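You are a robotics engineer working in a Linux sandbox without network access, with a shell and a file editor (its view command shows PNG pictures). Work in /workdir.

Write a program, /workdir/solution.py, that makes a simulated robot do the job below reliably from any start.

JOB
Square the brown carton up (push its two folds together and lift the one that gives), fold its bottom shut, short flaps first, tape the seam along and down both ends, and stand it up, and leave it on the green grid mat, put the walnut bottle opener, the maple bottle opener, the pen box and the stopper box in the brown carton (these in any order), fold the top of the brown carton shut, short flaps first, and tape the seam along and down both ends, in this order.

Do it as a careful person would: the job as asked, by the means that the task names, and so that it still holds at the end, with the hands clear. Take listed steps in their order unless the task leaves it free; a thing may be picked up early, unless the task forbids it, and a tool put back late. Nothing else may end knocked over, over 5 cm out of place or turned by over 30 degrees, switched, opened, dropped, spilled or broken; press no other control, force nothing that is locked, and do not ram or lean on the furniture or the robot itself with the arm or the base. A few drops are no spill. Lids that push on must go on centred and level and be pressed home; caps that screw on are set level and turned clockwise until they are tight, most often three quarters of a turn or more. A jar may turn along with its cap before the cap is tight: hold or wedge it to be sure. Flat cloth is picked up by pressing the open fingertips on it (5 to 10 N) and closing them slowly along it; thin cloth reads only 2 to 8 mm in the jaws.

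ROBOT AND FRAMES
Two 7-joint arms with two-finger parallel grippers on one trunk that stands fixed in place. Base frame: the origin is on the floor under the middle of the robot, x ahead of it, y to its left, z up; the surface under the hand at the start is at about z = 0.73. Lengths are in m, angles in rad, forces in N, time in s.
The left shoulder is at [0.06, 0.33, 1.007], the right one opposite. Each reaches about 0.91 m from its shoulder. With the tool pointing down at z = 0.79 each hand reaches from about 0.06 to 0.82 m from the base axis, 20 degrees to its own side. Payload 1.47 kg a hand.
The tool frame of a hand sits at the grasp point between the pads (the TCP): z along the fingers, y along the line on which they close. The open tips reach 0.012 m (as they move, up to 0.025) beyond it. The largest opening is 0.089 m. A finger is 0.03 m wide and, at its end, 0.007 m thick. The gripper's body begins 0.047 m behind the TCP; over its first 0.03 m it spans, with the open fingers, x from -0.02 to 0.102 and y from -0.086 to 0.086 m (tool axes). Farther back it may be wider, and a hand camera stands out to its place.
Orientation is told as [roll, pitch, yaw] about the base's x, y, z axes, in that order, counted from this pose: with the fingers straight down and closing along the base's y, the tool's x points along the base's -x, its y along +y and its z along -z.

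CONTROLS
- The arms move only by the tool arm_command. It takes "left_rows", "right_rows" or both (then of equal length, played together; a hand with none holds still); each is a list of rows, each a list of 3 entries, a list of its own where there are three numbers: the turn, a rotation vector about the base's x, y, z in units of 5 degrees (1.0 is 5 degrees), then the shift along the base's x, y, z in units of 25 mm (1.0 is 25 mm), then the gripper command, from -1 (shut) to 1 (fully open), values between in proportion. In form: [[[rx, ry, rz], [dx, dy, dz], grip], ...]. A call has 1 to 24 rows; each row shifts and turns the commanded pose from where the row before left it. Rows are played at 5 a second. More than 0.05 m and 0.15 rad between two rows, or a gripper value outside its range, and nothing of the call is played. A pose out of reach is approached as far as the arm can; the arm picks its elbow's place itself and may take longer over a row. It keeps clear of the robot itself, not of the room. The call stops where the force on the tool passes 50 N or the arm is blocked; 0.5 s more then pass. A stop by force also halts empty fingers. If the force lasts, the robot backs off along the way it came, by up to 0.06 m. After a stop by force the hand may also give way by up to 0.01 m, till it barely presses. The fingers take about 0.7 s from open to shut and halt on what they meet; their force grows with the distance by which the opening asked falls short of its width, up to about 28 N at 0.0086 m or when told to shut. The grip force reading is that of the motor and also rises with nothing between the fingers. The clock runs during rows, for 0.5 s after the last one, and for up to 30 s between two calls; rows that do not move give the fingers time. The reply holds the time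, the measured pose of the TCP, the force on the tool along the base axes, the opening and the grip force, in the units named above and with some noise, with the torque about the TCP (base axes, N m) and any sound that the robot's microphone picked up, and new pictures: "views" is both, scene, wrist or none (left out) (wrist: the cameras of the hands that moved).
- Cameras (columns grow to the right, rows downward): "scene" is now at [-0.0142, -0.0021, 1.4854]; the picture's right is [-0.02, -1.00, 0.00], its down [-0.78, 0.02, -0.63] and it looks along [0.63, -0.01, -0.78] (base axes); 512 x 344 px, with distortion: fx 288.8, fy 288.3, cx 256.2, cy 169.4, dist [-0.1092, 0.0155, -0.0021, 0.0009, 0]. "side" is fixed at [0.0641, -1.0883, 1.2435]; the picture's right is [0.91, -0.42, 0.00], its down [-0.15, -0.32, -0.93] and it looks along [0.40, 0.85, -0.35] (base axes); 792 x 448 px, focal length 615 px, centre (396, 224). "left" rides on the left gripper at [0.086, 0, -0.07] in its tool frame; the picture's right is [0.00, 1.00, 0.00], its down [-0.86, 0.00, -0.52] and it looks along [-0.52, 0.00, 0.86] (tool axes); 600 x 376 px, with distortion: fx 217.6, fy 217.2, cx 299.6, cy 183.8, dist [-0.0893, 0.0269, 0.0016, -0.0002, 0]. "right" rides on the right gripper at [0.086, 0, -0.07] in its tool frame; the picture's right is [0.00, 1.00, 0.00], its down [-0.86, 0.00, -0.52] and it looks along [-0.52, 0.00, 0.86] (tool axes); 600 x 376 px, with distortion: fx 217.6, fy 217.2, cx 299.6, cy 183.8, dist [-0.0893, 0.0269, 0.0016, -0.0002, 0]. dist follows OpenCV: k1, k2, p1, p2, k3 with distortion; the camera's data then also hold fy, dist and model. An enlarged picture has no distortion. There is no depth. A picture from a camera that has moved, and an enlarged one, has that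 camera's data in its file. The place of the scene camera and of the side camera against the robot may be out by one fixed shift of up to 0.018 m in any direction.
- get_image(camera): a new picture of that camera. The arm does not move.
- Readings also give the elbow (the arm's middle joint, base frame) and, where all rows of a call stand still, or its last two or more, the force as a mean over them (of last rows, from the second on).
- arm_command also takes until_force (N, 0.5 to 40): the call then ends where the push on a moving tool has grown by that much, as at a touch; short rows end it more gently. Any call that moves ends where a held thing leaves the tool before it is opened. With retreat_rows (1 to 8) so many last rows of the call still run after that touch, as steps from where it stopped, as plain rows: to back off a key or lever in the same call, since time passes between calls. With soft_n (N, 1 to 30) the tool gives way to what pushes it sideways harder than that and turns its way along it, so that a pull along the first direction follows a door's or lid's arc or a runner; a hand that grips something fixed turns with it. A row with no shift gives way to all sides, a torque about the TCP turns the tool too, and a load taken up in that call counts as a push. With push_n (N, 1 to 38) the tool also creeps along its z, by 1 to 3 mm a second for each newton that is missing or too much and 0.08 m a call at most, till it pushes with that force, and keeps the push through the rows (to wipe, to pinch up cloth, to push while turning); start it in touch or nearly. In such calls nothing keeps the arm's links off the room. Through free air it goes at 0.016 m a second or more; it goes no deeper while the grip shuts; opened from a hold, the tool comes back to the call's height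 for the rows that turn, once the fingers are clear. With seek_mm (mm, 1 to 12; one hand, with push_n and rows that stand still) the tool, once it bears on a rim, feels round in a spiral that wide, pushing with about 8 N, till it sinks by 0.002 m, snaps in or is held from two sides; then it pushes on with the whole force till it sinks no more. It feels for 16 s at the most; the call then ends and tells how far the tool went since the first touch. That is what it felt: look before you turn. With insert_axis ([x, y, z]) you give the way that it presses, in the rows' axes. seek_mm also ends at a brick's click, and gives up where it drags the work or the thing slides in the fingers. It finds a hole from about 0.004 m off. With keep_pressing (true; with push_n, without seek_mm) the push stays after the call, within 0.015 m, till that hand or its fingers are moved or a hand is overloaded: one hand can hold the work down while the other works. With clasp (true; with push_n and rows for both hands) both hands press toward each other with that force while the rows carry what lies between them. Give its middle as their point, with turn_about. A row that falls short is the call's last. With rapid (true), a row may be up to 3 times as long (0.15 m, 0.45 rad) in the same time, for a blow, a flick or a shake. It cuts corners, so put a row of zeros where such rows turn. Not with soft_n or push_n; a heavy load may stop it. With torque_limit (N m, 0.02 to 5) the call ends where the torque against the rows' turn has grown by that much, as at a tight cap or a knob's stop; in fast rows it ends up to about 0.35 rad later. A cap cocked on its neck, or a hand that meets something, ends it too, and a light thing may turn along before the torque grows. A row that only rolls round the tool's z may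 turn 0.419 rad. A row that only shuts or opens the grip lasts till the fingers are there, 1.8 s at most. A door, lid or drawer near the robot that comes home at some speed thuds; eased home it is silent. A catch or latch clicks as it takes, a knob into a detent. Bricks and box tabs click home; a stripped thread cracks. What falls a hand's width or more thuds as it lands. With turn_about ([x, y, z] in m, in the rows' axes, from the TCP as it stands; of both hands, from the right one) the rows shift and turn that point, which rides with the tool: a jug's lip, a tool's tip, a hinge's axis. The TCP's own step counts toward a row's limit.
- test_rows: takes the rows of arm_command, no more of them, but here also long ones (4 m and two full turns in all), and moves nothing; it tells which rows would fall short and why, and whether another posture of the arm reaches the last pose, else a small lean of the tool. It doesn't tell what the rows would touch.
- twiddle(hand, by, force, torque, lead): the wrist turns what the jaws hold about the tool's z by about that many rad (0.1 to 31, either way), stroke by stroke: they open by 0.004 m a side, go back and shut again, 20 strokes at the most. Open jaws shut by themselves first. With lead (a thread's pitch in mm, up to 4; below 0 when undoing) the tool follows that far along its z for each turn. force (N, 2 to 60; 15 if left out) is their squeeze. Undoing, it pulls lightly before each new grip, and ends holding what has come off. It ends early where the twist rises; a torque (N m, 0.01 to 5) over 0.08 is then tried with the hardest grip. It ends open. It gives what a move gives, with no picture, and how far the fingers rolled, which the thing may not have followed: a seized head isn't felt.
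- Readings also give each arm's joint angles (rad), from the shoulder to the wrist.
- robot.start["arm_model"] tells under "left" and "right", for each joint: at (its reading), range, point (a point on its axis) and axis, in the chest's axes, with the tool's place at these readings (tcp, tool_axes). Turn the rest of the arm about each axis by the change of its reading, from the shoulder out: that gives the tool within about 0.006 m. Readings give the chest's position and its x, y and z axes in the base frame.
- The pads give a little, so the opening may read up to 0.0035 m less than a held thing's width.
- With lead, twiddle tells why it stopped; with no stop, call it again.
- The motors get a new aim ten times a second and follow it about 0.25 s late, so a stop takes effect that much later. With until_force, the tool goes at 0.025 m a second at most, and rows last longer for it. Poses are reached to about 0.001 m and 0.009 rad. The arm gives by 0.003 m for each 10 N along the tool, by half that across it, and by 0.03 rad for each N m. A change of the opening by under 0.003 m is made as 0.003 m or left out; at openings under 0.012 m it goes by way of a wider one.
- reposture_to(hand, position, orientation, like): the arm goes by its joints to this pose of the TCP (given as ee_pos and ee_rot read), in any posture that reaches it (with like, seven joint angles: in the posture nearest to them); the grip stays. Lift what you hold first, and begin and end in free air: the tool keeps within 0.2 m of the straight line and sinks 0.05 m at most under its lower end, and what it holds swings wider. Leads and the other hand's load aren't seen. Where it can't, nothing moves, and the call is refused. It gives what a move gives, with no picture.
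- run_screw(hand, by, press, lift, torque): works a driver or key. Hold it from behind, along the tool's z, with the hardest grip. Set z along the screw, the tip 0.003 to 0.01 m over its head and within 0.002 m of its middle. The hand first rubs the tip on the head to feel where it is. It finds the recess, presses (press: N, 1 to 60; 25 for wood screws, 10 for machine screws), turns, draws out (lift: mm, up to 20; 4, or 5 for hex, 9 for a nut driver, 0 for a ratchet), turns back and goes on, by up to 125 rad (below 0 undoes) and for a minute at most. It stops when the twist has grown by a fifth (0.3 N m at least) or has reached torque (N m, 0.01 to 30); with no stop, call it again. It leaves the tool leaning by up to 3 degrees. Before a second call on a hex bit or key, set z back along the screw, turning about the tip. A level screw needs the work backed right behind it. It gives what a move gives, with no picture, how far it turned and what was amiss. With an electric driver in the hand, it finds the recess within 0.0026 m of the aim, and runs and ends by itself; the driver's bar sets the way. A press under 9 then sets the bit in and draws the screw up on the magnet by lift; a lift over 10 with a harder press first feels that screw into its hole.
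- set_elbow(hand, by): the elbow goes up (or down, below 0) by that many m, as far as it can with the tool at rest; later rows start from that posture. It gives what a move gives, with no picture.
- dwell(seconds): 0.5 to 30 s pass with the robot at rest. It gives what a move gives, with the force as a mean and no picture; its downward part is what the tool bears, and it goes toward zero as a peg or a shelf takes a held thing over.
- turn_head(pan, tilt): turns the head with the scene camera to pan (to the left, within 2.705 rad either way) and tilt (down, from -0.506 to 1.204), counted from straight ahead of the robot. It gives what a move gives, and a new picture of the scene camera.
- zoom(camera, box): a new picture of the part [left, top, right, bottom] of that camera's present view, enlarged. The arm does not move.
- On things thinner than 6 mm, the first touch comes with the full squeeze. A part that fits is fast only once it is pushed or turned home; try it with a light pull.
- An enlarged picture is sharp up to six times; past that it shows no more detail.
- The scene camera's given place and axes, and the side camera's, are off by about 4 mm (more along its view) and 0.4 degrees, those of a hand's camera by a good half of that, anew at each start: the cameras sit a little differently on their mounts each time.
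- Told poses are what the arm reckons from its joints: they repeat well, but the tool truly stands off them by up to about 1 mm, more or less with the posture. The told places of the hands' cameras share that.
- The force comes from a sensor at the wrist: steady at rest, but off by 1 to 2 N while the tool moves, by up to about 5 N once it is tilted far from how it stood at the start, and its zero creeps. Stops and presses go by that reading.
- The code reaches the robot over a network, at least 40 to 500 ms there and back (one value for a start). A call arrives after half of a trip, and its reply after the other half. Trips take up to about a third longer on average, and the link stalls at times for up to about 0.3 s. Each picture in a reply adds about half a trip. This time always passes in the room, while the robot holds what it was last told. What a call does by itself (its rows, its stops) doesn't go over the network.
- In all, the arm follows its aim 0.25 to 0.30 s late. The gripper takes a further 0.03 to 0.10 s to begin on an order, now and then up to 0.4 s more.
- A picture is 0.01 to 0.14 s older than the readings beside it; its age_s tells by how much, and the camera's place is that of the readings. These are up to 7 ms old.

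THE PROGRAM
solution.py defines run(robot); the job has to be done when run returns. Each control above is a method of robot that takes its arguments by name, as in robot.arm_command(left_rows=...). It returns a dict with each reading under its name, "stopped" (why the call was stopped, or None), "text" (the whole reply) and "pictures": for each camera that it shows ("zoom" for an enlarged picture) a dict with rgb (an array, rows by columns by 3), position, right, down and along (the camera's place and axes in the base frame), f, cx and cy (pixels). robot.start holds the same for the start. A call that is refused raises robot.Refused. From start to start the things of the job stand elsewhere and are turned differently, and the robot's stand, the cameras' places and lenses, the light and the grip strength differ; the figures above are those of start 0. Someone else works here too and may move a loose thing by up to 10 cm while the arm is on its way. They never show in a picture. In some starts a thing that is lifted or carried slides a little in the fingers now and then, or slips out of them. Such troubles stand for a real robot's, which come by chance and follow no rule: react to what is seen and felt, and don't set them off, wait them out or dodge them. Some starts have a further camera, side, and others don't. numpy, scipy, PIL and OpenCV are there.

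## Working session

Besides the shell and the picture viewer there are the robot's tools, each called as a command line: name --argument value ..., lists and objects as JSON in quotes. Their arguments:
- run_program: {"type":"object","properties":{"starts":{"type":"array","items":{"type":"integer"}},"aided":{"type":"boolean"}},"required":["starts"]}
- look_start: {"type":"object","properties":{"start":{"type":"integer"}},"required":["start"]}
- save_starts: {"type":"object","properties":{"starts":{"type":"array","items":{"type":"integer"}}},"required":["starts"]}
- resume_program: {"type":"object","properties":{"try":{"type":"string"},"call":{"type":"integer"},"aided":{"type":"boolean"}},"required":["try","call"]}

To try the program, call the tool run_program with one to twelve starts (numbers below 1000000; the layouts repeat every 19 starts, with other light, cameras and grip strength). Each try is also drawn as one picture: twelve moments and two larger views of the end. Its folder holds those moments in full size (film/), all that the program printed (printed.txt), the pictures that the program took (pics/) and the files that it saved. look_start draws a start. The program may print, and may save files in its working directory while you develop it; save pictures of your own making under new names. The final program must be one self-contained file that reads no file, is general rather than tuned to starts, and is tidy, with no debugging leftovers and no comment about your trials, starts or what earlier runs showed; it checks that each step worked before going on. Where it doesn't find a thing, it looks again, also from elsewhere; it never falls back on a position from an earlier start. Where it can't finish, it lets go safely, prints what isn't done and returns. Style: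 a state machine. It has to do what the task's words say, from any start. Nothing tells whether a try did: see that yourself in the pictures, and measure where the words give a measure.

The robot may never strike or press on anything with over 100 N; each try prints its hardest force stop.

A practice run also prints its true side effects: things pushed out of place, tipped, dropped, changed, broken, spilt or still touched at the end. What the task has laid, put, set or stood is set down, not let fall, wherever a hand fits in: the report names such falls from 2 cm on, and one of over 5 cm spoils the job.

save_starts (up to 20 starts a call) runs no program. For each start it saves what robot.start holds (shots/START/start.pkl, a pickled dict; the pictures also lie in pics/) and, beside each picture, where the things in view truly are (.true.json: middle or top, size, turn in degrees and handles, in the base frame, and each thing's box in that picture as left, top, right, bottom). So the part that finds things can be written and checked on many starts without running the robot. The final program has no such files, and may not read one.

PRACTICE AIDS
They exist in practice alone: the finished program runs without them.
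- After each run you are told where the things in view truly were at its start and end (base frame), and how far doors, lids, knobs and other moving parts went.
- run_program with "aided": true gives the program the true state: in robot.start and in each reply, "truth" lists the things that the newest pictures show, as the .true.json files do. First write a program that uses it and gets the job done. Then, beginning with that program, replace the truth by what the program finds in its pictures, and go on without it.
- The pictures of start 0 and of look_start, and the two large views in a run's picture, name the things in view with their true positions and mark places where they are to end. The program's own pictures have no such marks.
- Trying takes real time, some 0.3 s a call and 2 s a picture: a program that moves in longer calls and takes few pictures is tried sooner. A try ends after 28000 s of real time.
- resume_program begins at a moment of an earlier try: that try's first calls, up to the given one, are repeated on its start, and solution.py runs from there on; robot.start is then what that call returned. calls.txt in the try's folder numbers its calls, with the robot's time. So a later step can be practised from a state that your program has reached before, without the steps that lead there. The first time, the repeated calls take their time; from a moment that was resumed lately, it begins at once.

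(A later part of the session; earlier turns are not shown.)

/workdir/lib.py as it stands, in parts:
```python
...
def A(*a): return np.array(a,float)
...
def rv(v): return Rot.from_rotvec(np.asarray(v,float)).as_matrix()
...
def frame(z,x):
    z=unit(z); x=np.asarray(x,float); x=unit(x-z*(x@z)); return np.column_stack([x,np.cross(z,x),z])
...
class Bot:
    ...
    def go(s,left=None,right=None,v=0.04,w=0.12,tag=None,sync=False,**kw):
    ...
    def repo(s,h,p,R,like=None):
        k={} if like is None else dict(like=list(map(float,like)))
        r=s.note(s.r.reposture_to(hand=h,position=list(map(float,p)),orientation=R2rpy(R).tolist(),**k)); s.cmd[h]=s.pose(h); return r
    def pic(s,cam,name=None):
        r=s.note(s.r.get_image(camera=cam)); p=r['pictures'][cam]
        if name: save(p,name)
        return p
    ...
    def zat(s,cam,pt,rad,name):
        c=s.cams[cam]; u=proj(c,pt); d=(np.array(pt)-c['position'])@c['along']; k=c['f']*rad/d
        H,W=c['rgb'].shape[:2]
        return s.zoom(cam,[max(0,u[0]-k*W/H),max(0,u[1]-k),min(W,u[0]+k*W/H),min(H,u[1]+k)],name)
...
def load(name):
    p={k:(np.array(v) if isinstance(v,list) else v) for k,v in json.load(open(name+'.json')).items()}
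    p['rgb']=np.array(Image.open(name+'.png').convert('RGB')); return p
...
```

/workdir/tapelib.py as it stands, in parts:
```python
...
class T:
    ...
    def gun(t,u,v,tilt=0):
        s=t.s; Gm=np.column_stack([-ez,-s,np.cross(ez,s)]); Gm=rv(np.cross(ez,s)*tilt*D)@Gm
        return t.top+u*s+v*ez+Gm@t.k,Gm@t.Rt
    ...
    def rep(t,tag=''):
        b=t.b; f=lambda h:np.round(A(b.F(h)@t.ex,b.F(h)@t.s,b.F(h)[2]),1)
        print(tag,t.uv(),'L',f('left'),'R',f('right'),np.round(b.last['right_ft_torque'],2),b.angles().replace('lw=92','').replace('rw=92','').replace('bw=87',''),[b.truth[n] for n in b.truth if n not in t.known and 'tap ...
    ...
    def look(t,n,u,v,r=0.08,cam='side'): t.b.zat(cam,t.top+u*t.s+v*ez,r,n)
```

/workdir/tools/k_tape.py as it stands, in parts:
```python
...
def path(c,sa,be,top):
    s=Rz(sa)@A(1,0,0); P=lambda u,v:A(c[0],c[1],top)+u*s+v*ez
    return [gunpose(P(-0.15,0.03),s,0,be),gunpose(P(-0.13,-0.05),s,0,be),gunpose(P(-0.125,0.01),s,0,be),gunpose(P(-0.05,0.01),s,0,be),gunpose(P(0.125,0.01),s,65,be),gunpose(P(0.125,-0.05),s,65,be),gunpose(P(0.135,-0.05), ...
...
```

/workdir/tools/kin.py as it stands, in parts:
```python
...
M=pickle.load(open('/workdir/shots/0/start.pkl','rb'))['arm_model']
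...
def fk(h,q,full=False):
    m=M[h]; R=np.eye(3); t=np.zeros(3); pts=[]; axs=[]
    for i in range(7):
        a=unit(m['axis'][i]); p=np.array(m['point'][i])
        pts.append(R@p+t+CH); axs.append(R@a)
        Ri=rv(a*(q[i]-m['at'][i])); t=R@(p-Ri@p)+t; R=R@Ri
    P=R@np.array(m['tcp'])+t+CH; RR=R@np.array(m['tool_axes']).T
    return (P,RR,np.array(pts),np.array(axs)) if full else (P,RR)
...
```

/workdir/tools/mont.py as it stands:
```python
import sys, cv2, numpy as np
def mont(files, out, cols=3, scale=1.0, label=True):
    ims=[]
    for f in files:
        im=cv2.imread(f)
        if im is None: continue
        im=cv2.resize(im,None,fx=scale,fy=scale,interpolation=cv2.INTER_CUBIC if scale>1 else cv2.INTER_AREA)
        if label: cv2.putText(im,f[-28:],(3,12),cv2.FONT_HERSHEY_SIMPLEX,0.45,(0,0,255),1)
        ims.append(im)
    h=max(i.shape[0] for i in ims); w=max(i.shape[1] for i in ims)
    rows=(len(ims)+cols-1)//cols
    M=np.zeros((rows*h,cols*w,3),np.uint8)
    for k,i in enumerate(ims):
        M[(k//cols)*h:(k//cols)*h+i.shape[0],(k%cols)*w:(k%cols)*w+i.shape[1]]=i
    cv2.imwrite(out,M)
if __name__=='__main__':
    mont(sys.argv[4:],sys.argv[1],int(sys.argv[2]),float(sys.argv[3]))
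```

resume_program --try "025_start0" --call 125 --aided true

```text
start 0: the program ran to its end; ended at 385 s after 35 calls; force stops 0; side effects: tape gun is still touched; picture: runs/026_start0/film.png
truly, at the start (base frame, m): brown carton middle [0.532, -0.108, 0.732], turned -69.0 degrees; green grid mat top [0.588, -0.16, 0.73], turned -90.0 degrees; walnut bottle opener middle [0.511, 0.105, 0.741], turned 102.0 degrees; brown carton inside top [0.493, -0.123, 0.808], turned -69.0 degrees; maple bottle opener middle [0.489, 0.262, 0.741], turned -11.0 degrees; pen box middle [0.639, 0.276, 0.743], turned 44.0 degrees; stopper box middle [0.688, 0.111, 0.749], turned 45.0 degrees; brown carton back bottom flap middle [0.506, -0.279, 0.741], turned to 0.0 degrees (shut 90.0, open 0.0); brown carton right bottom flap middle [0.522, -0.31, 0.734], turned to -0.0 degrees (shut 90.0, open 0.0); brown carton back wall middle [0.586, -0.247, 0.741], turned to 178.0 degrees (shut 90.0, open 0.0); brown carton front bottom flap middle [0.452, -0.139, 0.732], turned to 0.0 degrees (shut 90.0, open 0.0); brown carton left bottom flap middle [0.443, -0.105, 0.738], turned to 0.0 degrees (shut 90.0, open 0.0); brown carton right wall middle [0.599, -0.28, 0.734], turned to 2.0 degrees (shut 90.0, open 0.0); brown carton left wall middle [0.52, -0.075, 0.738], turned to 2.0 degrees (shut 90.0, open 0.0); brown carton back top flap middle [0.667, -0.216, 0.741], turned to 0.0 degrees (shut 90.0, open 0.0); brown carton right top flap middle [0.676, -0.25, 0.734], turned to -0.0 degrees (shut 90.0, open 0.0)
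truly, at the end (base frame, m): brown carton middle [0.448, -0.168, 0.854], turned -98.0 degrees; walnut bottle opener middle [0.511, 0.105, 0.741], turned 102.0 degrees; brown carton inside top [0.524, -0.178, 0.896], turned -98.0 degrees; maple bottle opener middle [0.489, 0.262, 0.741], turned -11.0 degrees; pen box middle [0.639, 0.276, 0.743], turned 44.0 degrees; stopper box middle [0.688, 0.111, 0.749], turned 45.0 degrees; red tape gun middle [0.564, 0.08, 1.091], turned -93.0 degrees; brown carton left bottom flap middle [0.536, -0.102, 0.898], turned to 89.8 degrees (shut 90.0, open 0.0); brown carton left wall middle [0.539, -0.064, 0.854], turned to 92.3 degrees (shut 90.0, open 0.0); brown carton back bottom flap middle [0.563, -0.177, 0.902], turned to 90.0 degrees (shut 90.0, open 0.0); brown carton front bottom flap middle [0.485, -0.173, 0.902], turned to 90.1 degrees (shut 90.0, open 0.0); brown carton left top flap middle [0.539, -0.064, 0.772], turned to -1.1 degrees (shut 90.0, open 0.0); brown carton back wall middle [0.601, -0.182, 0.854], turned to 87.7 degrees (shut 90.0, open 0.0); brown carton right bottom flap middle [0.513, -0.248, 0.898], turned to 89.8 degrees (shut 90.0, open 0.0)
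truly, parts that move: brown carton back bottom flap turns from 90 (shut) to 0 (open) degrees: 0 at the start, 0 to 90.3 on the way, 90 at the end; brown carton right bottom flap turns from 90 (shut) to 0 (open) degrees: -0 at the start, -0 to 90 on the way, 89.8 at the end; brown carton back wall turns from 90 (shut) to 0 (open) degrees: 178 at the start, 87.6 to 178 on the way, 87.7 at the end; brown carton front bottom flap turns from 90 (shut) to 0 (open) degrees: 0 at the start, 0 to 90.3 on the way, 90.1 at the end; brown carton left bottom flap turns from 90 (shut) to 0 (open) degrees: 0 at the start, 0 to 90 on the way, 89.8 at the end; brown carton right wall turns from 90 (shut) to 0 (open) degrees: 2 at the start, 2 to 92.4 on the way, 92.3 at the end; brown carton left wall turns from 90 (shut) to 0 (open) degrees: 2 at the start, 2 to 92.4 on the way, 92.3 at the end; brown carton back top flap turns from 90 (shut) to 0 (open) degrees: 0 at the start, 0 to 0 on the way, 0 at the end
8, 65) [121.5  -8.3] L [0.  0.6 0. ] R [ 0.7  0.3 -3.8] [0.32 0.15 0.  ] bbf=90  fbf=90 ftf=1 lbf=89 ltf=-1  rbf=89 rtf=0?  c=[[0.448, -0.16, 0.854], -98.0, 90] []
(0.119, -0.008, 65) [119.6  -9. ] L [0.1 0.4 0.1] R [ 0.5  0.4 -4.1] [0.32 0.12 0.  ] bbf=90  fbf=90 ftf=1 lbf=89 ltf=-1  rbf=89 rtf=0?  c=[[0.448, -0.162, 0.854], -98.0, 90] []
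(0.117, -0.008, 65) [117.8  -8.6] L [0.2 0.4 0.2] R [ 0.4  0.3 -4.4] [0.3  0.06 0.03] bbf=90  fbf=90 ftf=1 lbf=89 ltf=-1  rbf=89 rtf=0?  c=[[0.448, -0.163, 0.854], -98.0, 90] []
(0.117, -0.03, 65) [117.9 -30.4] L [0.  0.5 0.1] R [ 0.7  0.1 -4. ] [0.3  0.13 0.01] bbf=90  fbf=90 ftf=1 lbf=89 ltf=-1  rbf=89 rtf=0?  c=[[0.448, -0.163, 0.854], -98.0, 90] []
(0.117, -0.05, 65) [118.2 -50.2] L [0.1 0.4 0.1] R [ 0.5  0.3 -3.9] [0.31 0.14 0.  ] bbf=90  fbf=90 ftf=1 lbf=89 ltf=-1  rbf=89 rtf=0?  c=[[0.448, -0.163, 0.854], -98.0, 90] []
(0.117, -0.05, 55) [116.5 -50. ] L [ 0.1  0.2 -0.1] R [ 0.4  0.3 -4.2] [ 0.28  0.11 -0.01] bbf=90  fbf=90 ftf=1 lbf=89 ltf=-1  rbf=89 rtf=0?  c=[[0.448, -0.166, 0.854], -98.0, 90] []
(0.117, -0.05, 45) [116.6 -49.1] L [ 0.2  0.5 -0.1] R [ 0.5  0.1 -4.2] [0.26 0.1  0.02] bbf=90  fbf=90 ftf=1 lbf=89 ltf=-1  rbf=89 rtf=0?  c=[[0.448, -0.166, 0.854], -98.0, 90] []
(np.float64(0.11709584350950011), -0.05, 40) [116.  -48.9] L [ 0.2  0.5 -0.2] R [ 0.7  0.1 -4.1] [0.25 0.12 0.01] bbf=90  fbf=90 ftf=1 lbf=89 ltf=-1  rbf=89 rtf=0?  c=[[0.448, -0.166, 0.854], -98.0, 90] []
(np.float64(0.11918287175431061), -0.05, 35) [118.7 -49.6] L [ 0.3  0.5 -0.2] R [ 0.6  0.1 -4. ] [0.24 0.14 0.01] bbf=90  fbf=90 ftf=1 lbf=89 ltf=-1  rbf=89 rtf=0?  c=[[0.448, -0.166, 0.854], -98.0, 90] []
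(np.float64(0.1211619597812187), -0.05, 30) [120.4 -49.3] L [0.3 0.4 0.1] R [ 0.4  0.2 -4. ] [ 0.2   0.13 -0.01] bbf=90  fbf=90 ftf=1 lbf=89 ltf=-1  rbf=89 rtf=0?  c=[[0.448, -0.166, 0.854], -98.0, 90] []
(np.float64(0.12301804553533358), -0.05, 25) [122.  -49.2] L [0.3 0.4 0. ] R [ 0.4  0.1 -3.8] [0.2  0.15 0.02] bbf=90  fbf=90 ftf=1 lbf=89 ltf=-1  rbf=89 rtf=0?  c=[[0.448, -0.168, 0.854], -98.0, 90] []
(0.18, -0.05, 30) [179.8 -50.1] L [0.2 0.4 0. ] R [ 0.5  0.3 -3.9] [ 0.21  0.14 -0.01] bbf=90  fbf=90 ftf=1 lbf=89 ltf=-1  rbf=89 rtf=0?  c=[[0.448, -0.168, 0.854], -98.0, 90] []
   off right [ 0.0066 -0.0021 -0.006 ]
   off right [ 0.0065 -0.0027 -0.0091]
(0.22, 0.05, 30) [218.3  40.9] L [-2.4  4.6 12.7] R [  3.1  -3.8 -16.4] [ 0.59 -0.33  0.27] bbf=90  fbf=90 ftf=1? lbf=89 ltf=-1  rbf=89 rtf=0? ? c=[[0.448, -0.168, 0.854], -98.0, 90] []
```

```bash
cd /workdir; d=$(ls -d runs/* | tail -1); python3 tools/mont.py tmp/m1.png 3 0.7 $d/h*.png; tail -1 $d/calls.txt
```

```text
160 384.6 s zoom
```

View /workdir/tmp/m1.png

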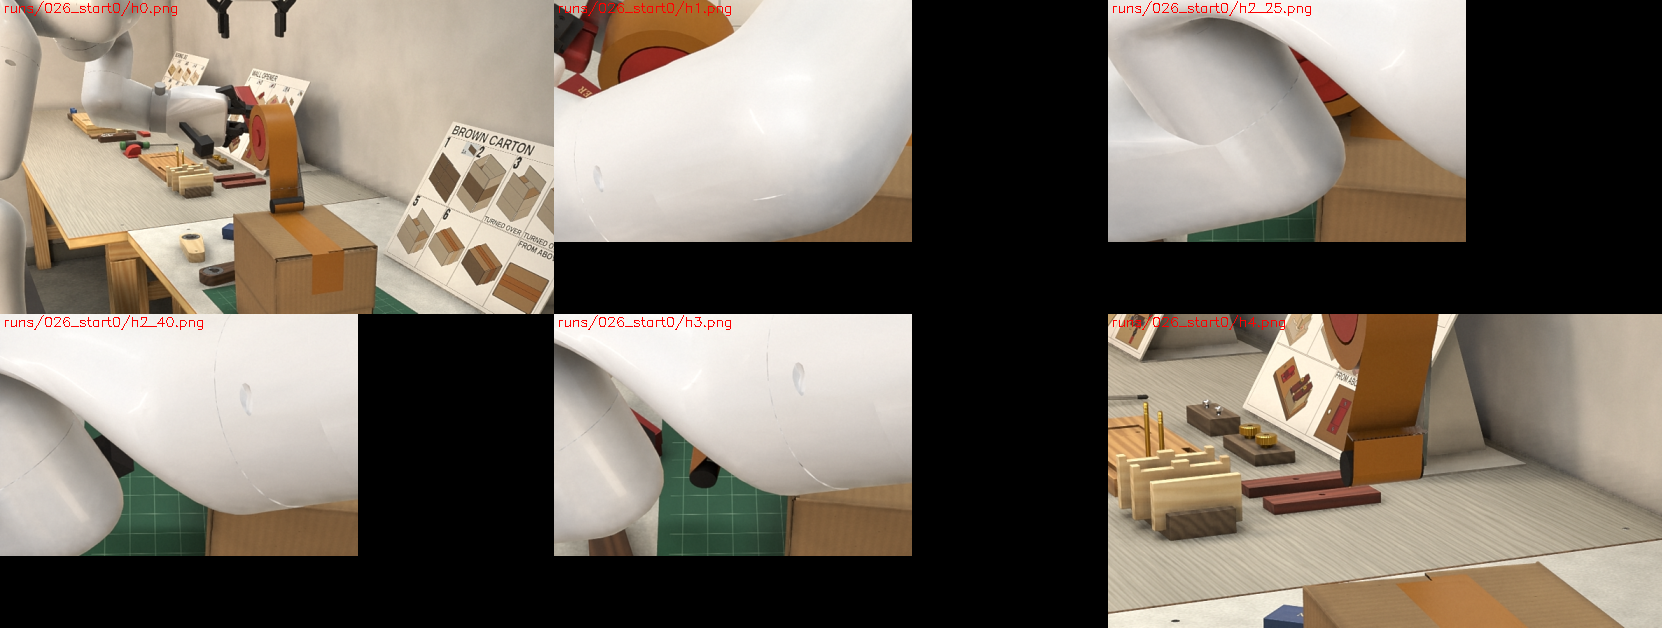

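```bash
cd /workdir; head -32 runs/026_start0/printed.txt | cut -c1-330 | sed 's/bbf.*c=/c=/'; python3 -c "
from PIL import Image
im=Image.open('runs/026_start0/film.png'); print(im.size)"; ls runs/026_start0/film
```

```text
park [-1.1 13.5] L [0.3 0.  0.2] R [ 0.8 -0.6  4.3] [-0.02  0.24  0.04] c=[[0.449, -0.155, 0.854], -97.0, 90] []
(0.04, 0.011, 35) [36.3 12. ] L [-0.   0.3  0.1] R [ 0.4 -0.1  0.2] [-0.12  0.22  0.02] c=[[0.448, -0.155, 0.854], -97.0, 90] []
(0.09, 0.0105, 65) [90.2 11.2] L [0.1 0.6 0.1] R [ 0.6 -0.2 -2.8] [0.1  0.14 0.05] c=[[0.448, -0.155, 0.854], -97.0, 90] []
[0.915, 0.52, 0.192, 1.686, -1.635, 1.463, -2.101] [0.1682, -0.1731, 1.2361]
   off left [0.0309 0.2563 0.2698]
[325.7] over | l [0.5574 0.0953 1.2038] F[0.2, 0.9, 0.3] w0.0889 | r [0.5554 0.0911 1.028 ] F[0.5, 0.0, -2.6] w0.0221 left hand out of reach, approached as far as the arm can: row 2 (row 2: the arm is stretched; short by 0.033 m
[0.351, 0.616, 0.29, 0.457, -0.19, 2.077, -1.196] [0.252, 0.2442, 1.2169]
   off left [0.0307 0.2557 0.2695]
L [90.4 11.1] L [0.  0.6 0.1] R [ 0.9  0.1 -2.4] [-0.01  0.11  0.03] c=[[0.448, -0.155, 0.854], -97.0, 90] []
   off left [0.0307 0.2558 0.2691]
L [90.1 11.4] L [-0.1  0.2  0.1] R [ 0.4 -0.1 -2.2] [-0.02  0.13  0.05] c=[[0.448, -0.155, 0.854], -97.0, 90] []
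   off left [0.0307 0.2555 0.2697]
L [90.1 11.4] L [0.2 0.5 0.2] R [ 0.6  0.4 -2.3] [-0.03  0.12 -0.01] c=[[0.448, -0.155, 0.854], -97.0, 90] []
   off left [0.0308 0.2556 0.2697]
L [90.  11.4] L [0.  0.5 0. ] R [ 0.4 -0.1 -2.3] [-0.03  0.12  0.03] c=[[0.448, -0.155, 0.854], -97.0, 90] []
(0.108, 0.0105, 65) [107.9  11.2] L [-0.1  0.5  0. ] R [ 0.6 -0.  -1.8] [0.   0.16 0.07] c=[[0.448, -0.155, 0.854], -97.0, 90] []
(0.118, 0.009, 65) [119.8   6.6] L [0.  0.5 0. ] R [ 0.6 -0.  -4.1] [0.3  0.11 0.03] c=[[0.448, -0.157, 0.854], -97.0, 90] []
(0.123, 0.003, 65) [125.1   0.4] L [0.  0.5 0.1] R [ 0.4 -0.2 -4.1] [0.3  0.11 0.06] c=[[0.448, -0.157, 0.854], -97.0, 90] []
(0.123, -0.008, 65) [123.7  -8.5] L [0.1 0.5 0.1] R [ 0.5  0.5 -3.9] [0.35 0.13 0.02] c=[[0.448, -0.159, 0.854], -97.0, 90] []
(0.121, -0.008, 65) [121.5  -8.3] L [0.  0.6 0. ] R [ 0.7  0.3 -3.8] [0.32 0.15 0.  ] c=[[0.448, -0.16, 0.854], -98.0, 90] []
(0.119, -0.008, 65) [119.6  -9. ] L [0.1 0.4 0.1] R [ 0.5  0.4 -4.1] [0.32 0.12 0.  ] c=[[0.448, -0.162, 0.854], -98.0, 90] []
(0.117, -0.008, 65) [117.8  -8.6] L [0.2 0.4 0.2] R [ 0.4  0.3 -4.4] [0.3  0.06 0.03] c=[[0.448, -0.163, 0.854], -98.0, 90] []
(0.117, -0.03, 65) [117.9 -30.4] L [0.  0.5 0.1] R [ 0.7  0.1 -4. ] [0.3  0.13 0.01] c=[[0.448, -0.163, 0.854], -98.0, 90] []
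(0.117, -0.05, 65) [118.2 -50.2] L [0.1 0.4 0.1] R [ 0.5  0.3 -3.9] [0.31 0.14 0.  ] c=[[0.448, -0.163, 0.854], -98.0, 90] []
(0.117, -0.05, 55) [116.5 -50. ] L [ 0.1  0.2 -0.1] R [ 0.4  0.3 -4.2] [ 0.28  0.11 -0.01] c=[[0.448, -0.166, 0.854], -98.0, 90] []
(0.117, -0.05, 45) [116.6 -49.1] L [ 0.2  0.5 -0.1] R [ 0.5  0.1 -4.2] [0.26 0.1  0.02] c=[[0.448, -0.166, 0.854], -98.0, 90] []
(np.float64(0.11709584350950011), -0.05, 40) [116.  -48.9] L [ 0.2  0.5 -0.2] R [ 0.7  0.1 -4.1] [0.25 0.12 0.01] c=[[0.448, -0.166, 0.854], -98.0, 90] []
(np.float64(0.11918287175431061), -0.05, 35) [118.7 -49.6] L [ 0.3  0.5 -0.2] R [ 0.6  0.1 -4. ] [0.24 0.14 0.01] c=[[0.448, -0.166, 0.854], -98.0, 90] []
(np.float64(0.1211619597812187), -0.05, 30) [120.4 -49.3] L [0.3 0.4 0.1] R [ 0.4  0.2 -4. ] [ 0.2   0.13 -0.01] c=[[0.448, -0.166, 0.854], -98.0, 90] []
(np.float64(0.12301804553533358), -0.05, 25) [122.  -49.2] L [0.3 0.4 0. ] R [ 0.4  0.1 -3.8] [0.2  0.15 0.02] c=[[0.448, -0.168, 0.854], -98.0, 90] []
(0.18, -0.05, 30) [179.8 -50.1] L [0.2 0.4 0. ] R [ 0.5  0.3 -3.9] [ 0.21  0.14 -0.01] c=[[0.448, -0.168, 0.854], -98.0, 90] []
   off right [ 0.0066 -0.0021 -0.006 ]
(1280, 1000)
00_256s.png
01_269s.png
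02_285s.png
03_285s.png
04_302s.png
05_303s.png
06_320s.png
07_338s.png
08_357s.png
09_357s.png
10_376s.png
11_385s.png
```

```bash
cd /workdir; cat > solution.py <<'E'
import sys; sys.path.insert(0,'/workdir')
from tapelib import *
def run(robot):
    t=T(robot); b=t.b; s=t.s
    b.go(left=[(A(0.45,0.35,1.15),)])
    b.go(right=[t.gun(0.2,0.06,0),t.gun(-0.3,0.06,-10)]); 
    RL=rv(-t.ex*50*D)@frame(-ez,-s)
    b.repo('left',t.top+0.22*s+0.0*ez,RL,like=[0.351, 0.616, 0.29, 1.2, -0.19, 1.5, -1.196])
    p=b.pic('left','h0'); b.cams['left']=p
    b.zat('left',t.top+0.1*s-0.02*ez,0.06,'h1')
    b.zat('scene',t.top,0.1,'h2'); t.look('h3',-0.05,0,0.1)
    t.rep()
E
python3 - <<'E'
import json,glob
for i in range(19):
    T={}
    for f in glob.glob(f'/workdir/shots/{i}/pics/*.true.json'):
        for t in json.load(open(f))['things']: T[t['name']]=t
    g=T.get('red tape gun',{})
    print(i,T['green grid mat']['top'][:2],T['brown carton']['centre'][:2],T['brown carton']['yaw'],g.get('centre',[0,0])[:2],g.get('yaw'),[(T[n]['centre'][:2],T[n]['yaw']) for n in('walnut bottle opener','maple bottle opener','pen box','stopper box') if n in T])
E
```

```text
0 [0.588, -0.16] [0.532, -0.108] -69.0 [0, 0] None [([0.511, 0.105], 102.0), ([0.489, 0.262], -11.0), ([0.639, 0.276], 44.0), ([0.688, 0.111], 45.0)]
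1 [0.538, -0.21] [0.494, -0.11] -74.0 [0.611, -0.561] 12.0 [([0.477, 0.09], -67.0), ([0.51, 0.238], 153.0), ([0.648, 0.09], 175.0), ([0.744, 0.119], -105.0)]
2 [0.638, -0.26] [0.638, -0.185] -90.0 [0, 0] None [([0.573, 0.005], -90.0), ([0.601, 0.136], 178.0), ([0.745, 0.128], 96.0), ([0.705, -0.003], 33.0)]
3 [0.538, -0.11] [0.53, -0.025] -68.0 [0, 0] None [([0.499, 0.157], -81.0), ([0.472, 0.258], -93.0), ([0.603, 0.205], -180.0), ([0.685, 0.183], -121.0)]
4 [0.538, -0.06] [0.538, 0.015] -90.0 [0, 0] None [([0.473, 0.205], -90.0), ([0.433, 0.366], -88.0), ([0.603, 0.255], -180.0), ([0.693, 0.27], -122.0)]
5 [0.538, -0.21] [0.538, -0.135] -90.0 [0, 0] None [([0.45, 0.056], 98.0), ([0.453, 0.193], -171.0), ([0.637, 0.089], -74.0), ([0.71, 0.175], 7.0)]
6 [0.538, -0.21] [0.548, -0.13] -67.0 [0.538, -0.48] -4.0 [([0.474, 0.089], -154.0), ([0.463, 0.24], 170.0), ([0.575, 0.112], -167.0), ([0.829, 0.031], -12.0)]
7 [0.638, -0.11] [0.656, -0.108] -74.0 [0.651, -0.436] -17.0 [([0.553, 0.14], -100.0), ([0.493, 0.262], -4.0), ([0.696, 0.325], -122.0), ([0.732, 0.174], -133.0)]
8 [0.588, -0.16] [0.506, -0.077] -78.0 [0, 0] None [([0.638, 0.102], -171.0), ([0.474, 0.156], -179.0), ([0.723, 0.275], -102.0), ([0.577, 0.287], -58.0)]
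9 [0.538, -0.26] [0.545, -0.201] -94.0 [0, 0] None [([0.472, 0.018], -94.0), ([0.509, 0.13], -18.0), ([0.616, 0.041], 180.0), ([0.7, 0.08], -99.0)]
10 [0.488, -0.06] [0.488, 0.015] -90.0 [0.512, -0.373] 5.0 [([0.431, 0.193], 74.0), ([0.408, 0.33], 25.0), ([0.553, 0.255], -180.0), ([0.658, 0.238], -25.0)]
11 [0.538, -0.06] [0.538, 0.015] -90.0 [0, 0] None [([0.473, 0.205], -90.0), ([0.619, 0.257], -126.0), ([0.458, 0.369], -96.0), ([0.756, 0.285], -48.0)]
12 [0.538, -0.26] [0.538, -0.185] -90.0 [0.562, -0.573] 5.0 [([0.473, 0.005], -90.0), ([0.477, 0.143], 144.0), ([0.603, 0.055], -180.0), ([0.738, 0.028], -173.0)]
13 [0.588, -0.11] [0.569, -0.078] -110.0 [0, 0] None [([0.505, 0.165], -121.0), ([0.491, 0.307], 119.0), ([0.669, 0.28], -5.0), ([0.789, 0.199], 59.0)]
14 [0.538, -0.21] [0.586, -0.155] -87.0 [0.572, -0.496] 30.0 [([0.539, 0.045], -98.0), ([0.526, 0.178], 73.0), ([0.702, 0.049], -106.0), ([0.723, 0.208], 49.0)]
15 [0.588, -0.21] [0.588, -0.135] -90.0 [0, 0] None [([0.578, 0.137], -4.0), ([0.493, 0.168], -161.0), ([0.653, 0.105], -180.0), ([0.766, 0.155], -45.0)]
16 [0.538, -0.16] [0.514, -0.198] -82.0 [0, 0] None [([0.45, 0.081], -125.0), ([0.536, 0.315], 5.0), ([0.73, 0.128], -8.0), ([0.844, 0.06], 179.0)]
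17 [0.538, -0.21] [0.558, -0.138] -100.0 [0, 0] None [([0.436, 0.069], -105.0), ([0.436, 0.166], -80.0), ([0.614, 0.157], 104.0), ([0.677, 0.031], -78.0)]
18 [0.638, -0.16] [0.569, -0.18] -88.0 [0, 0] None [([0.507, 0.111], -171.0), ([0.622, 0.179], 17.0), ([0.778, 0.112], 176.0), ([0.52, 0.267], -86.0)]
```

resume_program --try "026_start0" --call 157 --aided true

```text
start 0: the program ran to its end; ended at 388 s after 7 calls; force stops 0; side effects: tape gun is still touched; picture: runs/027_start0/film.png
truly, at the start (base frame, m): brown carton middle [0.532, -0.108, 0.732], turned -69.0 degrees; green grid mat top [0.588, -0.16, 0.73], turned -90.0 degrees; walnut bottle opener middle [0.511, 0.105, 0.741], turned 102.0 degrees; brown carton inside top [0.493, -0.123, 0.808], turned -69.0 degrees; maple bottle opener middle [0.489, 0.262, 0.741], turned -11.0 degrees; pen box middle [0.639, 0.276, 0.743], turned 44.0 degrees; stopper box middle [0.688, 0.111, 0.749], turned 45.0 degrees; brown carton back bottom flap middle [0.506, -0.279, 0.741], turned to 0.0 degrees (shut 90.0, open 0.0); brown carton right bottom flap middle [0.522, -0.31, 0.734], turned to -0.0 degrees (shut 90.0, open 0.0); brown carton back wall middle [0.586, -0.247, 0.741], turned to 178.0 degrees (shut 90.0, open 0.0); brown carton front bottom flap middle [0.452, -0.139, 0.732], turned to 0.0 degrees (shut 90.0, open 0.0); brown carton left bottom flap middle [0.443, -0.105, 0.738], turned to 0.0 degrees (shut 90.0, open 0.0); brown carton right wall middle [0.599, -0.28, 0.734], turned to 2.0 degrees (shut 90.0, open 0.0); brown carton left wall middle [0.52, -0.075, 0.738], turned to 2.0 degrees (shut 90.0, open 0.0); brown carton back top flap middle [0.667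, -0.216, 0.741], turned to 0.0 degrees (shut 90.0, open 0.0); brown carton right top flap middle [0.676, -0.25, 0.734], turned to -0.0 degrees (shut 90.0, open 0.0)
truly, at the end (base frame, m): brown carton middle [0.448, -0.168, 0.854], turned -98.0 degrees; walnut bottle opener middle [0.511, 0.105, 0.741], turned 102.0 degrees; brown carton inside top [0.524, -0.178, 0.896], turned -98.0 degrees; maple bottle opener middle [0.489, 0.262, 0.741], turned -11.0 degrees; pen box middle [0.639, 0.276, 0.743], turned 44.0 degrees; stopper box middle [0.688, 0.111, 0.749], turned 45.0 degrees; red tape gun middle [0.483, -0.532, 1.093], turned 74.0 degrees; brown carton left wall middle [0.539, -0.064, 0.854], turned to 92.3 degrees (shut 90.0, open 0.0); brown carton left bottom flap middle [0.536, -0.102, 0.898], turned to 89.8 degrees (shut 90.0, open 0.0); brown carton left top flap middle [0.539, -0.064, 0.772], turned to -1.1 degrees (shut 90.0, open 0.0); brown carton back bottom flap middle [0.563, -0.177, 0.902], turned to 90.0 degrees (shut 90.0, open 0.0); brown carton front bottom flap middle [0.485, -0.173, 0.902], turned to 90.1 degrees (shut 90.0, open 0.0); brown carton back wall middle [0.601, -0.182, 0.854], turned to 87.7 degrees (shut 90.0, open 0.0); brown carton back top flap middle [0.6, -0.182, 0.768], turned to 1.4 degrees (shut 90.0, open 0.0); brown carton front top flap middle [0.448, -0.168, 0.768], turned to 1.4 degrees (shut 90.0, open 0.0); brown carton right bottom flap middle [0.513, -0.248, 0.898], turned to 89.8 degrees (shut 90.0, open 0.0)
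truly, parts that move: brown carton back bottom flap turns from 90 (shut) to 0 (open) degrees: 0 at the start, 0 to 90.2 on the way, 90 at the end; brown carton right bottom flap turns from 90 (shut) to 0 (open) degrees: -0 at the start, -0 to 90 on the way, 89.8 at the end; brown carton back wall turns from 90 (shut) to 0 (open) degrees: 178 at the start, 87.6 to 178 on the way, 87.7 at the end; brown carton front bottom flap turns from 90 (shut) to 0 (open) degrees: 0 at the start, 0 to 90.3 on the way, 90.1 at the end; brown carton left bottom flap turns from 90 (shut) to 0 (open) degrees: 0 at the start, 0 to 90 on the way, 89.8 at the end; brown carton right wall turns from 90 (shut) to 0 (open) degrees: 2 at the start, 2 to 92.4 on the way, 92.3 at the end; brown carton left wall turns from 90 (shut) to 0 (open) degrees: 2 at the start, 2 to 92.4 on the way, 92.3 at the end; brown carton back top flap turns from 90 (shut) to 0 (open) degrees: 0 at the start, 0 to 2.3 on the way, 1.4 at the end
 [-298.6   60.9] L [ 0.   0.  -0.3] R [ 0.7  0.2 -4. ] [0.   0.18 0.02] bbf=90 btf=1  fbf=90 ftf=1 lbf=89 ltf=-1  rbf=89 rtf=0? ? c=[[0.448, -0.168, 0.854], -98.0, 90] []
```

```bash
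cd /workdir; d=$(ls -d runs/* | tail -1); python3 tools/mont.py tmp/m1.png 2 0.8 $d/h*.png; tail -1 $d/calls.txt
```

```text
164 388.0 s zoom
```

View /workdir/tmp/m1.png

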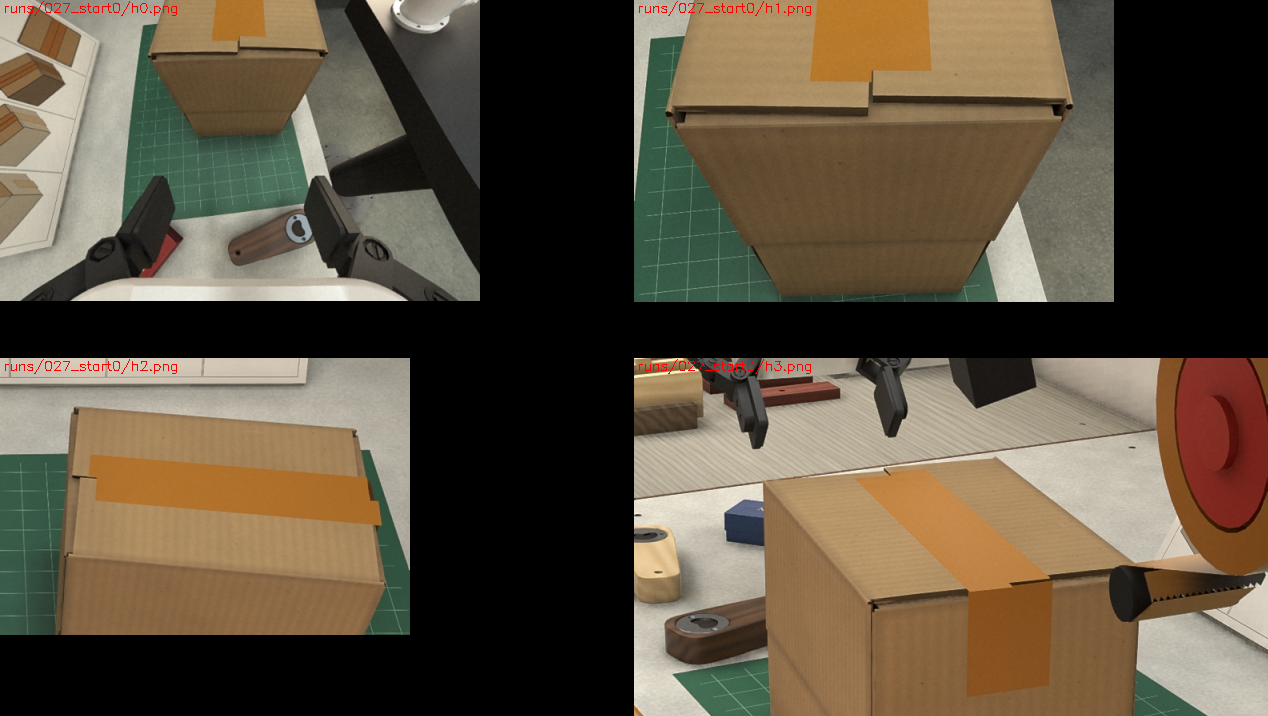

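```bash
cd /workdir
python3 - <<'E'
import sys; sys.path.insert(0,'/workdir/tools')
from kin import *
for h in('left','right'):
    print({k:np.round(v,4).tolist() for k,v in M[h].items()})
P,R,pts,axs=fk('right',[0.915,0.52,0.192,1.686,-1.635,1.463,-2.101],True); print(P,pts,axs)
E
```

```text
Traceback (most recent call last):
  File "<stdin>", line 4, in <module>
numpy._core._exceptions._UFuncOutputCastingError: Cannot cast ufunc 'multiply' output from dtype('float64') to dtype('bool') with casting rule 'same_kind'
```

```bash
cd /workdir; python3 tools/mont.py tmp/m1.png 2 0.8 runs/003_start10/g_half2.png runs/003_start10/g_open2.png runs/003_start10/g_shut2.png runs/026_start0/film/08_357s.png
```

```text
(no output)
```

View /workdir/tmp/m1.png

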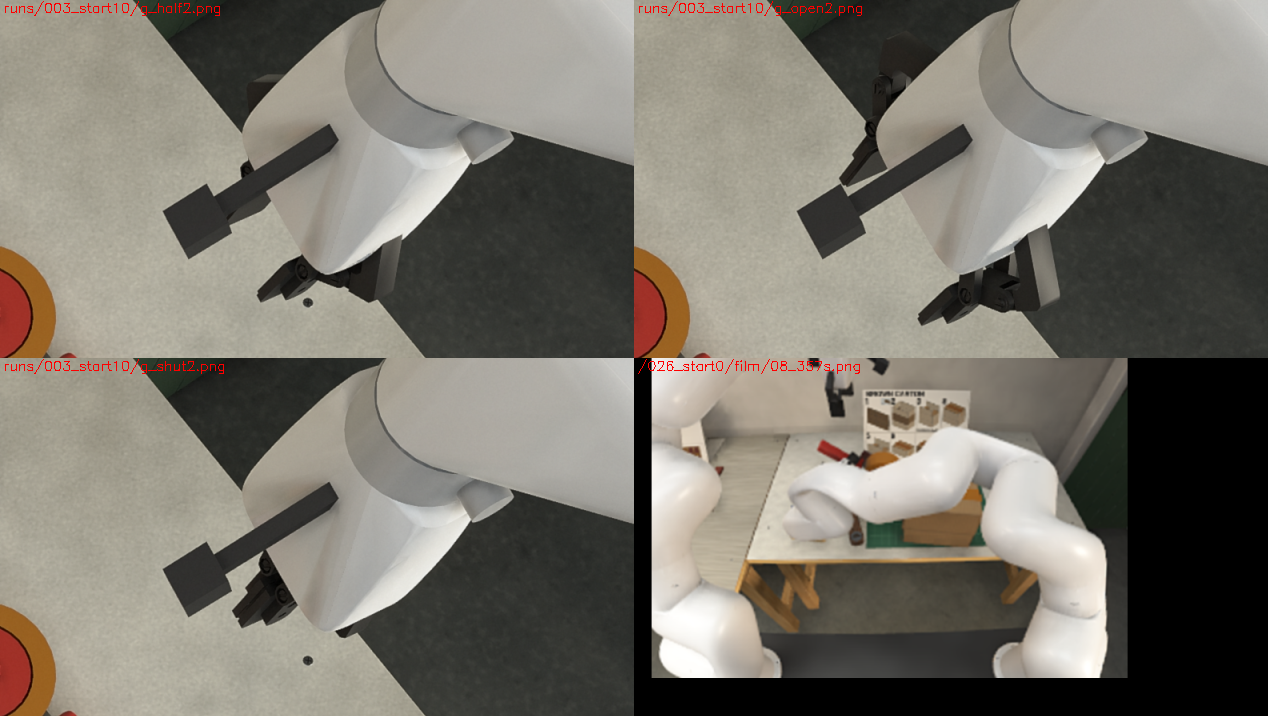

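```bash
cd /workdir; python3 - <<'E'
import sys; sys.path.insert(0,'/workdir/tools')
from kin import *
for h in('left','right'):
    for k,v in M[h].items(): print(h,k,np.round(np.array(v,float),4).tolist() if k!='slides' else v)
P,R,pts,axs=fk('right',[0,0,0,0,0,0,0],True); print(P,R,pts,axs,sep='\n')
E
```

```text
left at [0.6969, -0.2194, -0.2348, 2.083, -0.0531, 1.273, -2.6581]
left range [[-3.0543, 3.0543], [-2.0246, 2.0595], [-3.0543, 3.0543], [-0.0524, 3.159], [-3.0543, 3.0543], [-1.6581, 3.1067], [-3.0543, 3.0543]]
left point [[0.06, 0.33, 0.0], [0.06, 0.33, 0.0], [0.0111, 0.3709, 0.286], [0.0572, 0.3483, 0.2971], [0.3691, 0.1893, 0.2704], [0.3691, 0.1893, 0.2704], [0.4364, 0.154, 0.1734]]
left axis [[0.0, 0.0, -1.0], [0.6418, 0.7669, 0.0], [0.1669, -0.1397, -0.976], [0.4501, 0.8915, -0.0506], [-0.8465, 0.444, 0.2939], [0.4646, 0.8855, 0.0001], [0.0005, -0.0004, 1.0]]
left slides [False, False, False, False, False, False, False]
left tcp [0.4363, 0.1541, 0.0236]
left tool_axes [[-1.0, -0.0004, 0.0005], [-0.0004, 1.0, 0.0004], [-0.0005, 0.0004, -1.0]]
right at [1.4224, -0.3458, -1.0655, 2.0839, -0.3187, 1.2458, -2.6529]
right range [[-3.0543, 3.0543], [-2.0246, 2.0595], [-3.0543, 3.0543], [-0.0524, 3.159], [-3.0543, 3.0543], [-1.6581, 3.1067], [-3.0543, 3.0543]]
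right point [[0.06, -0.33, 0.0], [0.06, -0.33, 0.0], [0.0453, -0.4282, 0.2757], [0.0943, -0.4114, 0.2843], [0.4131, -0.2696, 0.2448], [0.4131, -0.2696, 0.2448], [0.4803, -0.234, 0.1478]]
right axis [[0.0, 0.0, 1.0], [-0.989, 0.1477, 0.0], [-0.0501, -0.3352, 0.9408], [-0.3571, 0.8857, 0.2966], [0.8372, 0.4443, -0.3189], [-0.4689, 0.8832, -0.0003], [0.0005, -0.0001, -1.0]]
right slides [False, False, False, False, False, False, False]
right tcp [0.4804, -0.234, -0.002]
right tool_axes [[-1.0, 0.0006, -0.0005], [0.0006, 1.0, -0.0001], [0.0005, -0.0001, -1.0]]
[-0.0409 -0.3301  1.8894]
[[-1.      0.0001 -0.    ]
 [-0.0001 -1.      0.    ]
 [-0.      0.      1.    ]]
[[ 0.06   -0.33    1.007 ]
 [ 0.06   -0.33    1.007 ]
 [ 0.06   -0.33    1.3   ]
 [ 0.1125 -0.33    1.3   ]
 [ 0.0351 -0.33    1.6425]
 [ 0.0351 -0.33    1.6425]
 [-0.0409 -0.3301  1.7396]]
[[ 0.      0.      1.    ]
 [-0.0001  1.      0.    ]
 [-0.      0.      1.    ]
 [-0.0001  1.      0.    ]
 [-0.     -0.      1.    ]
 [-0.0002  1.     -0.    ]
 [-0.      0.      1.    ]]
```

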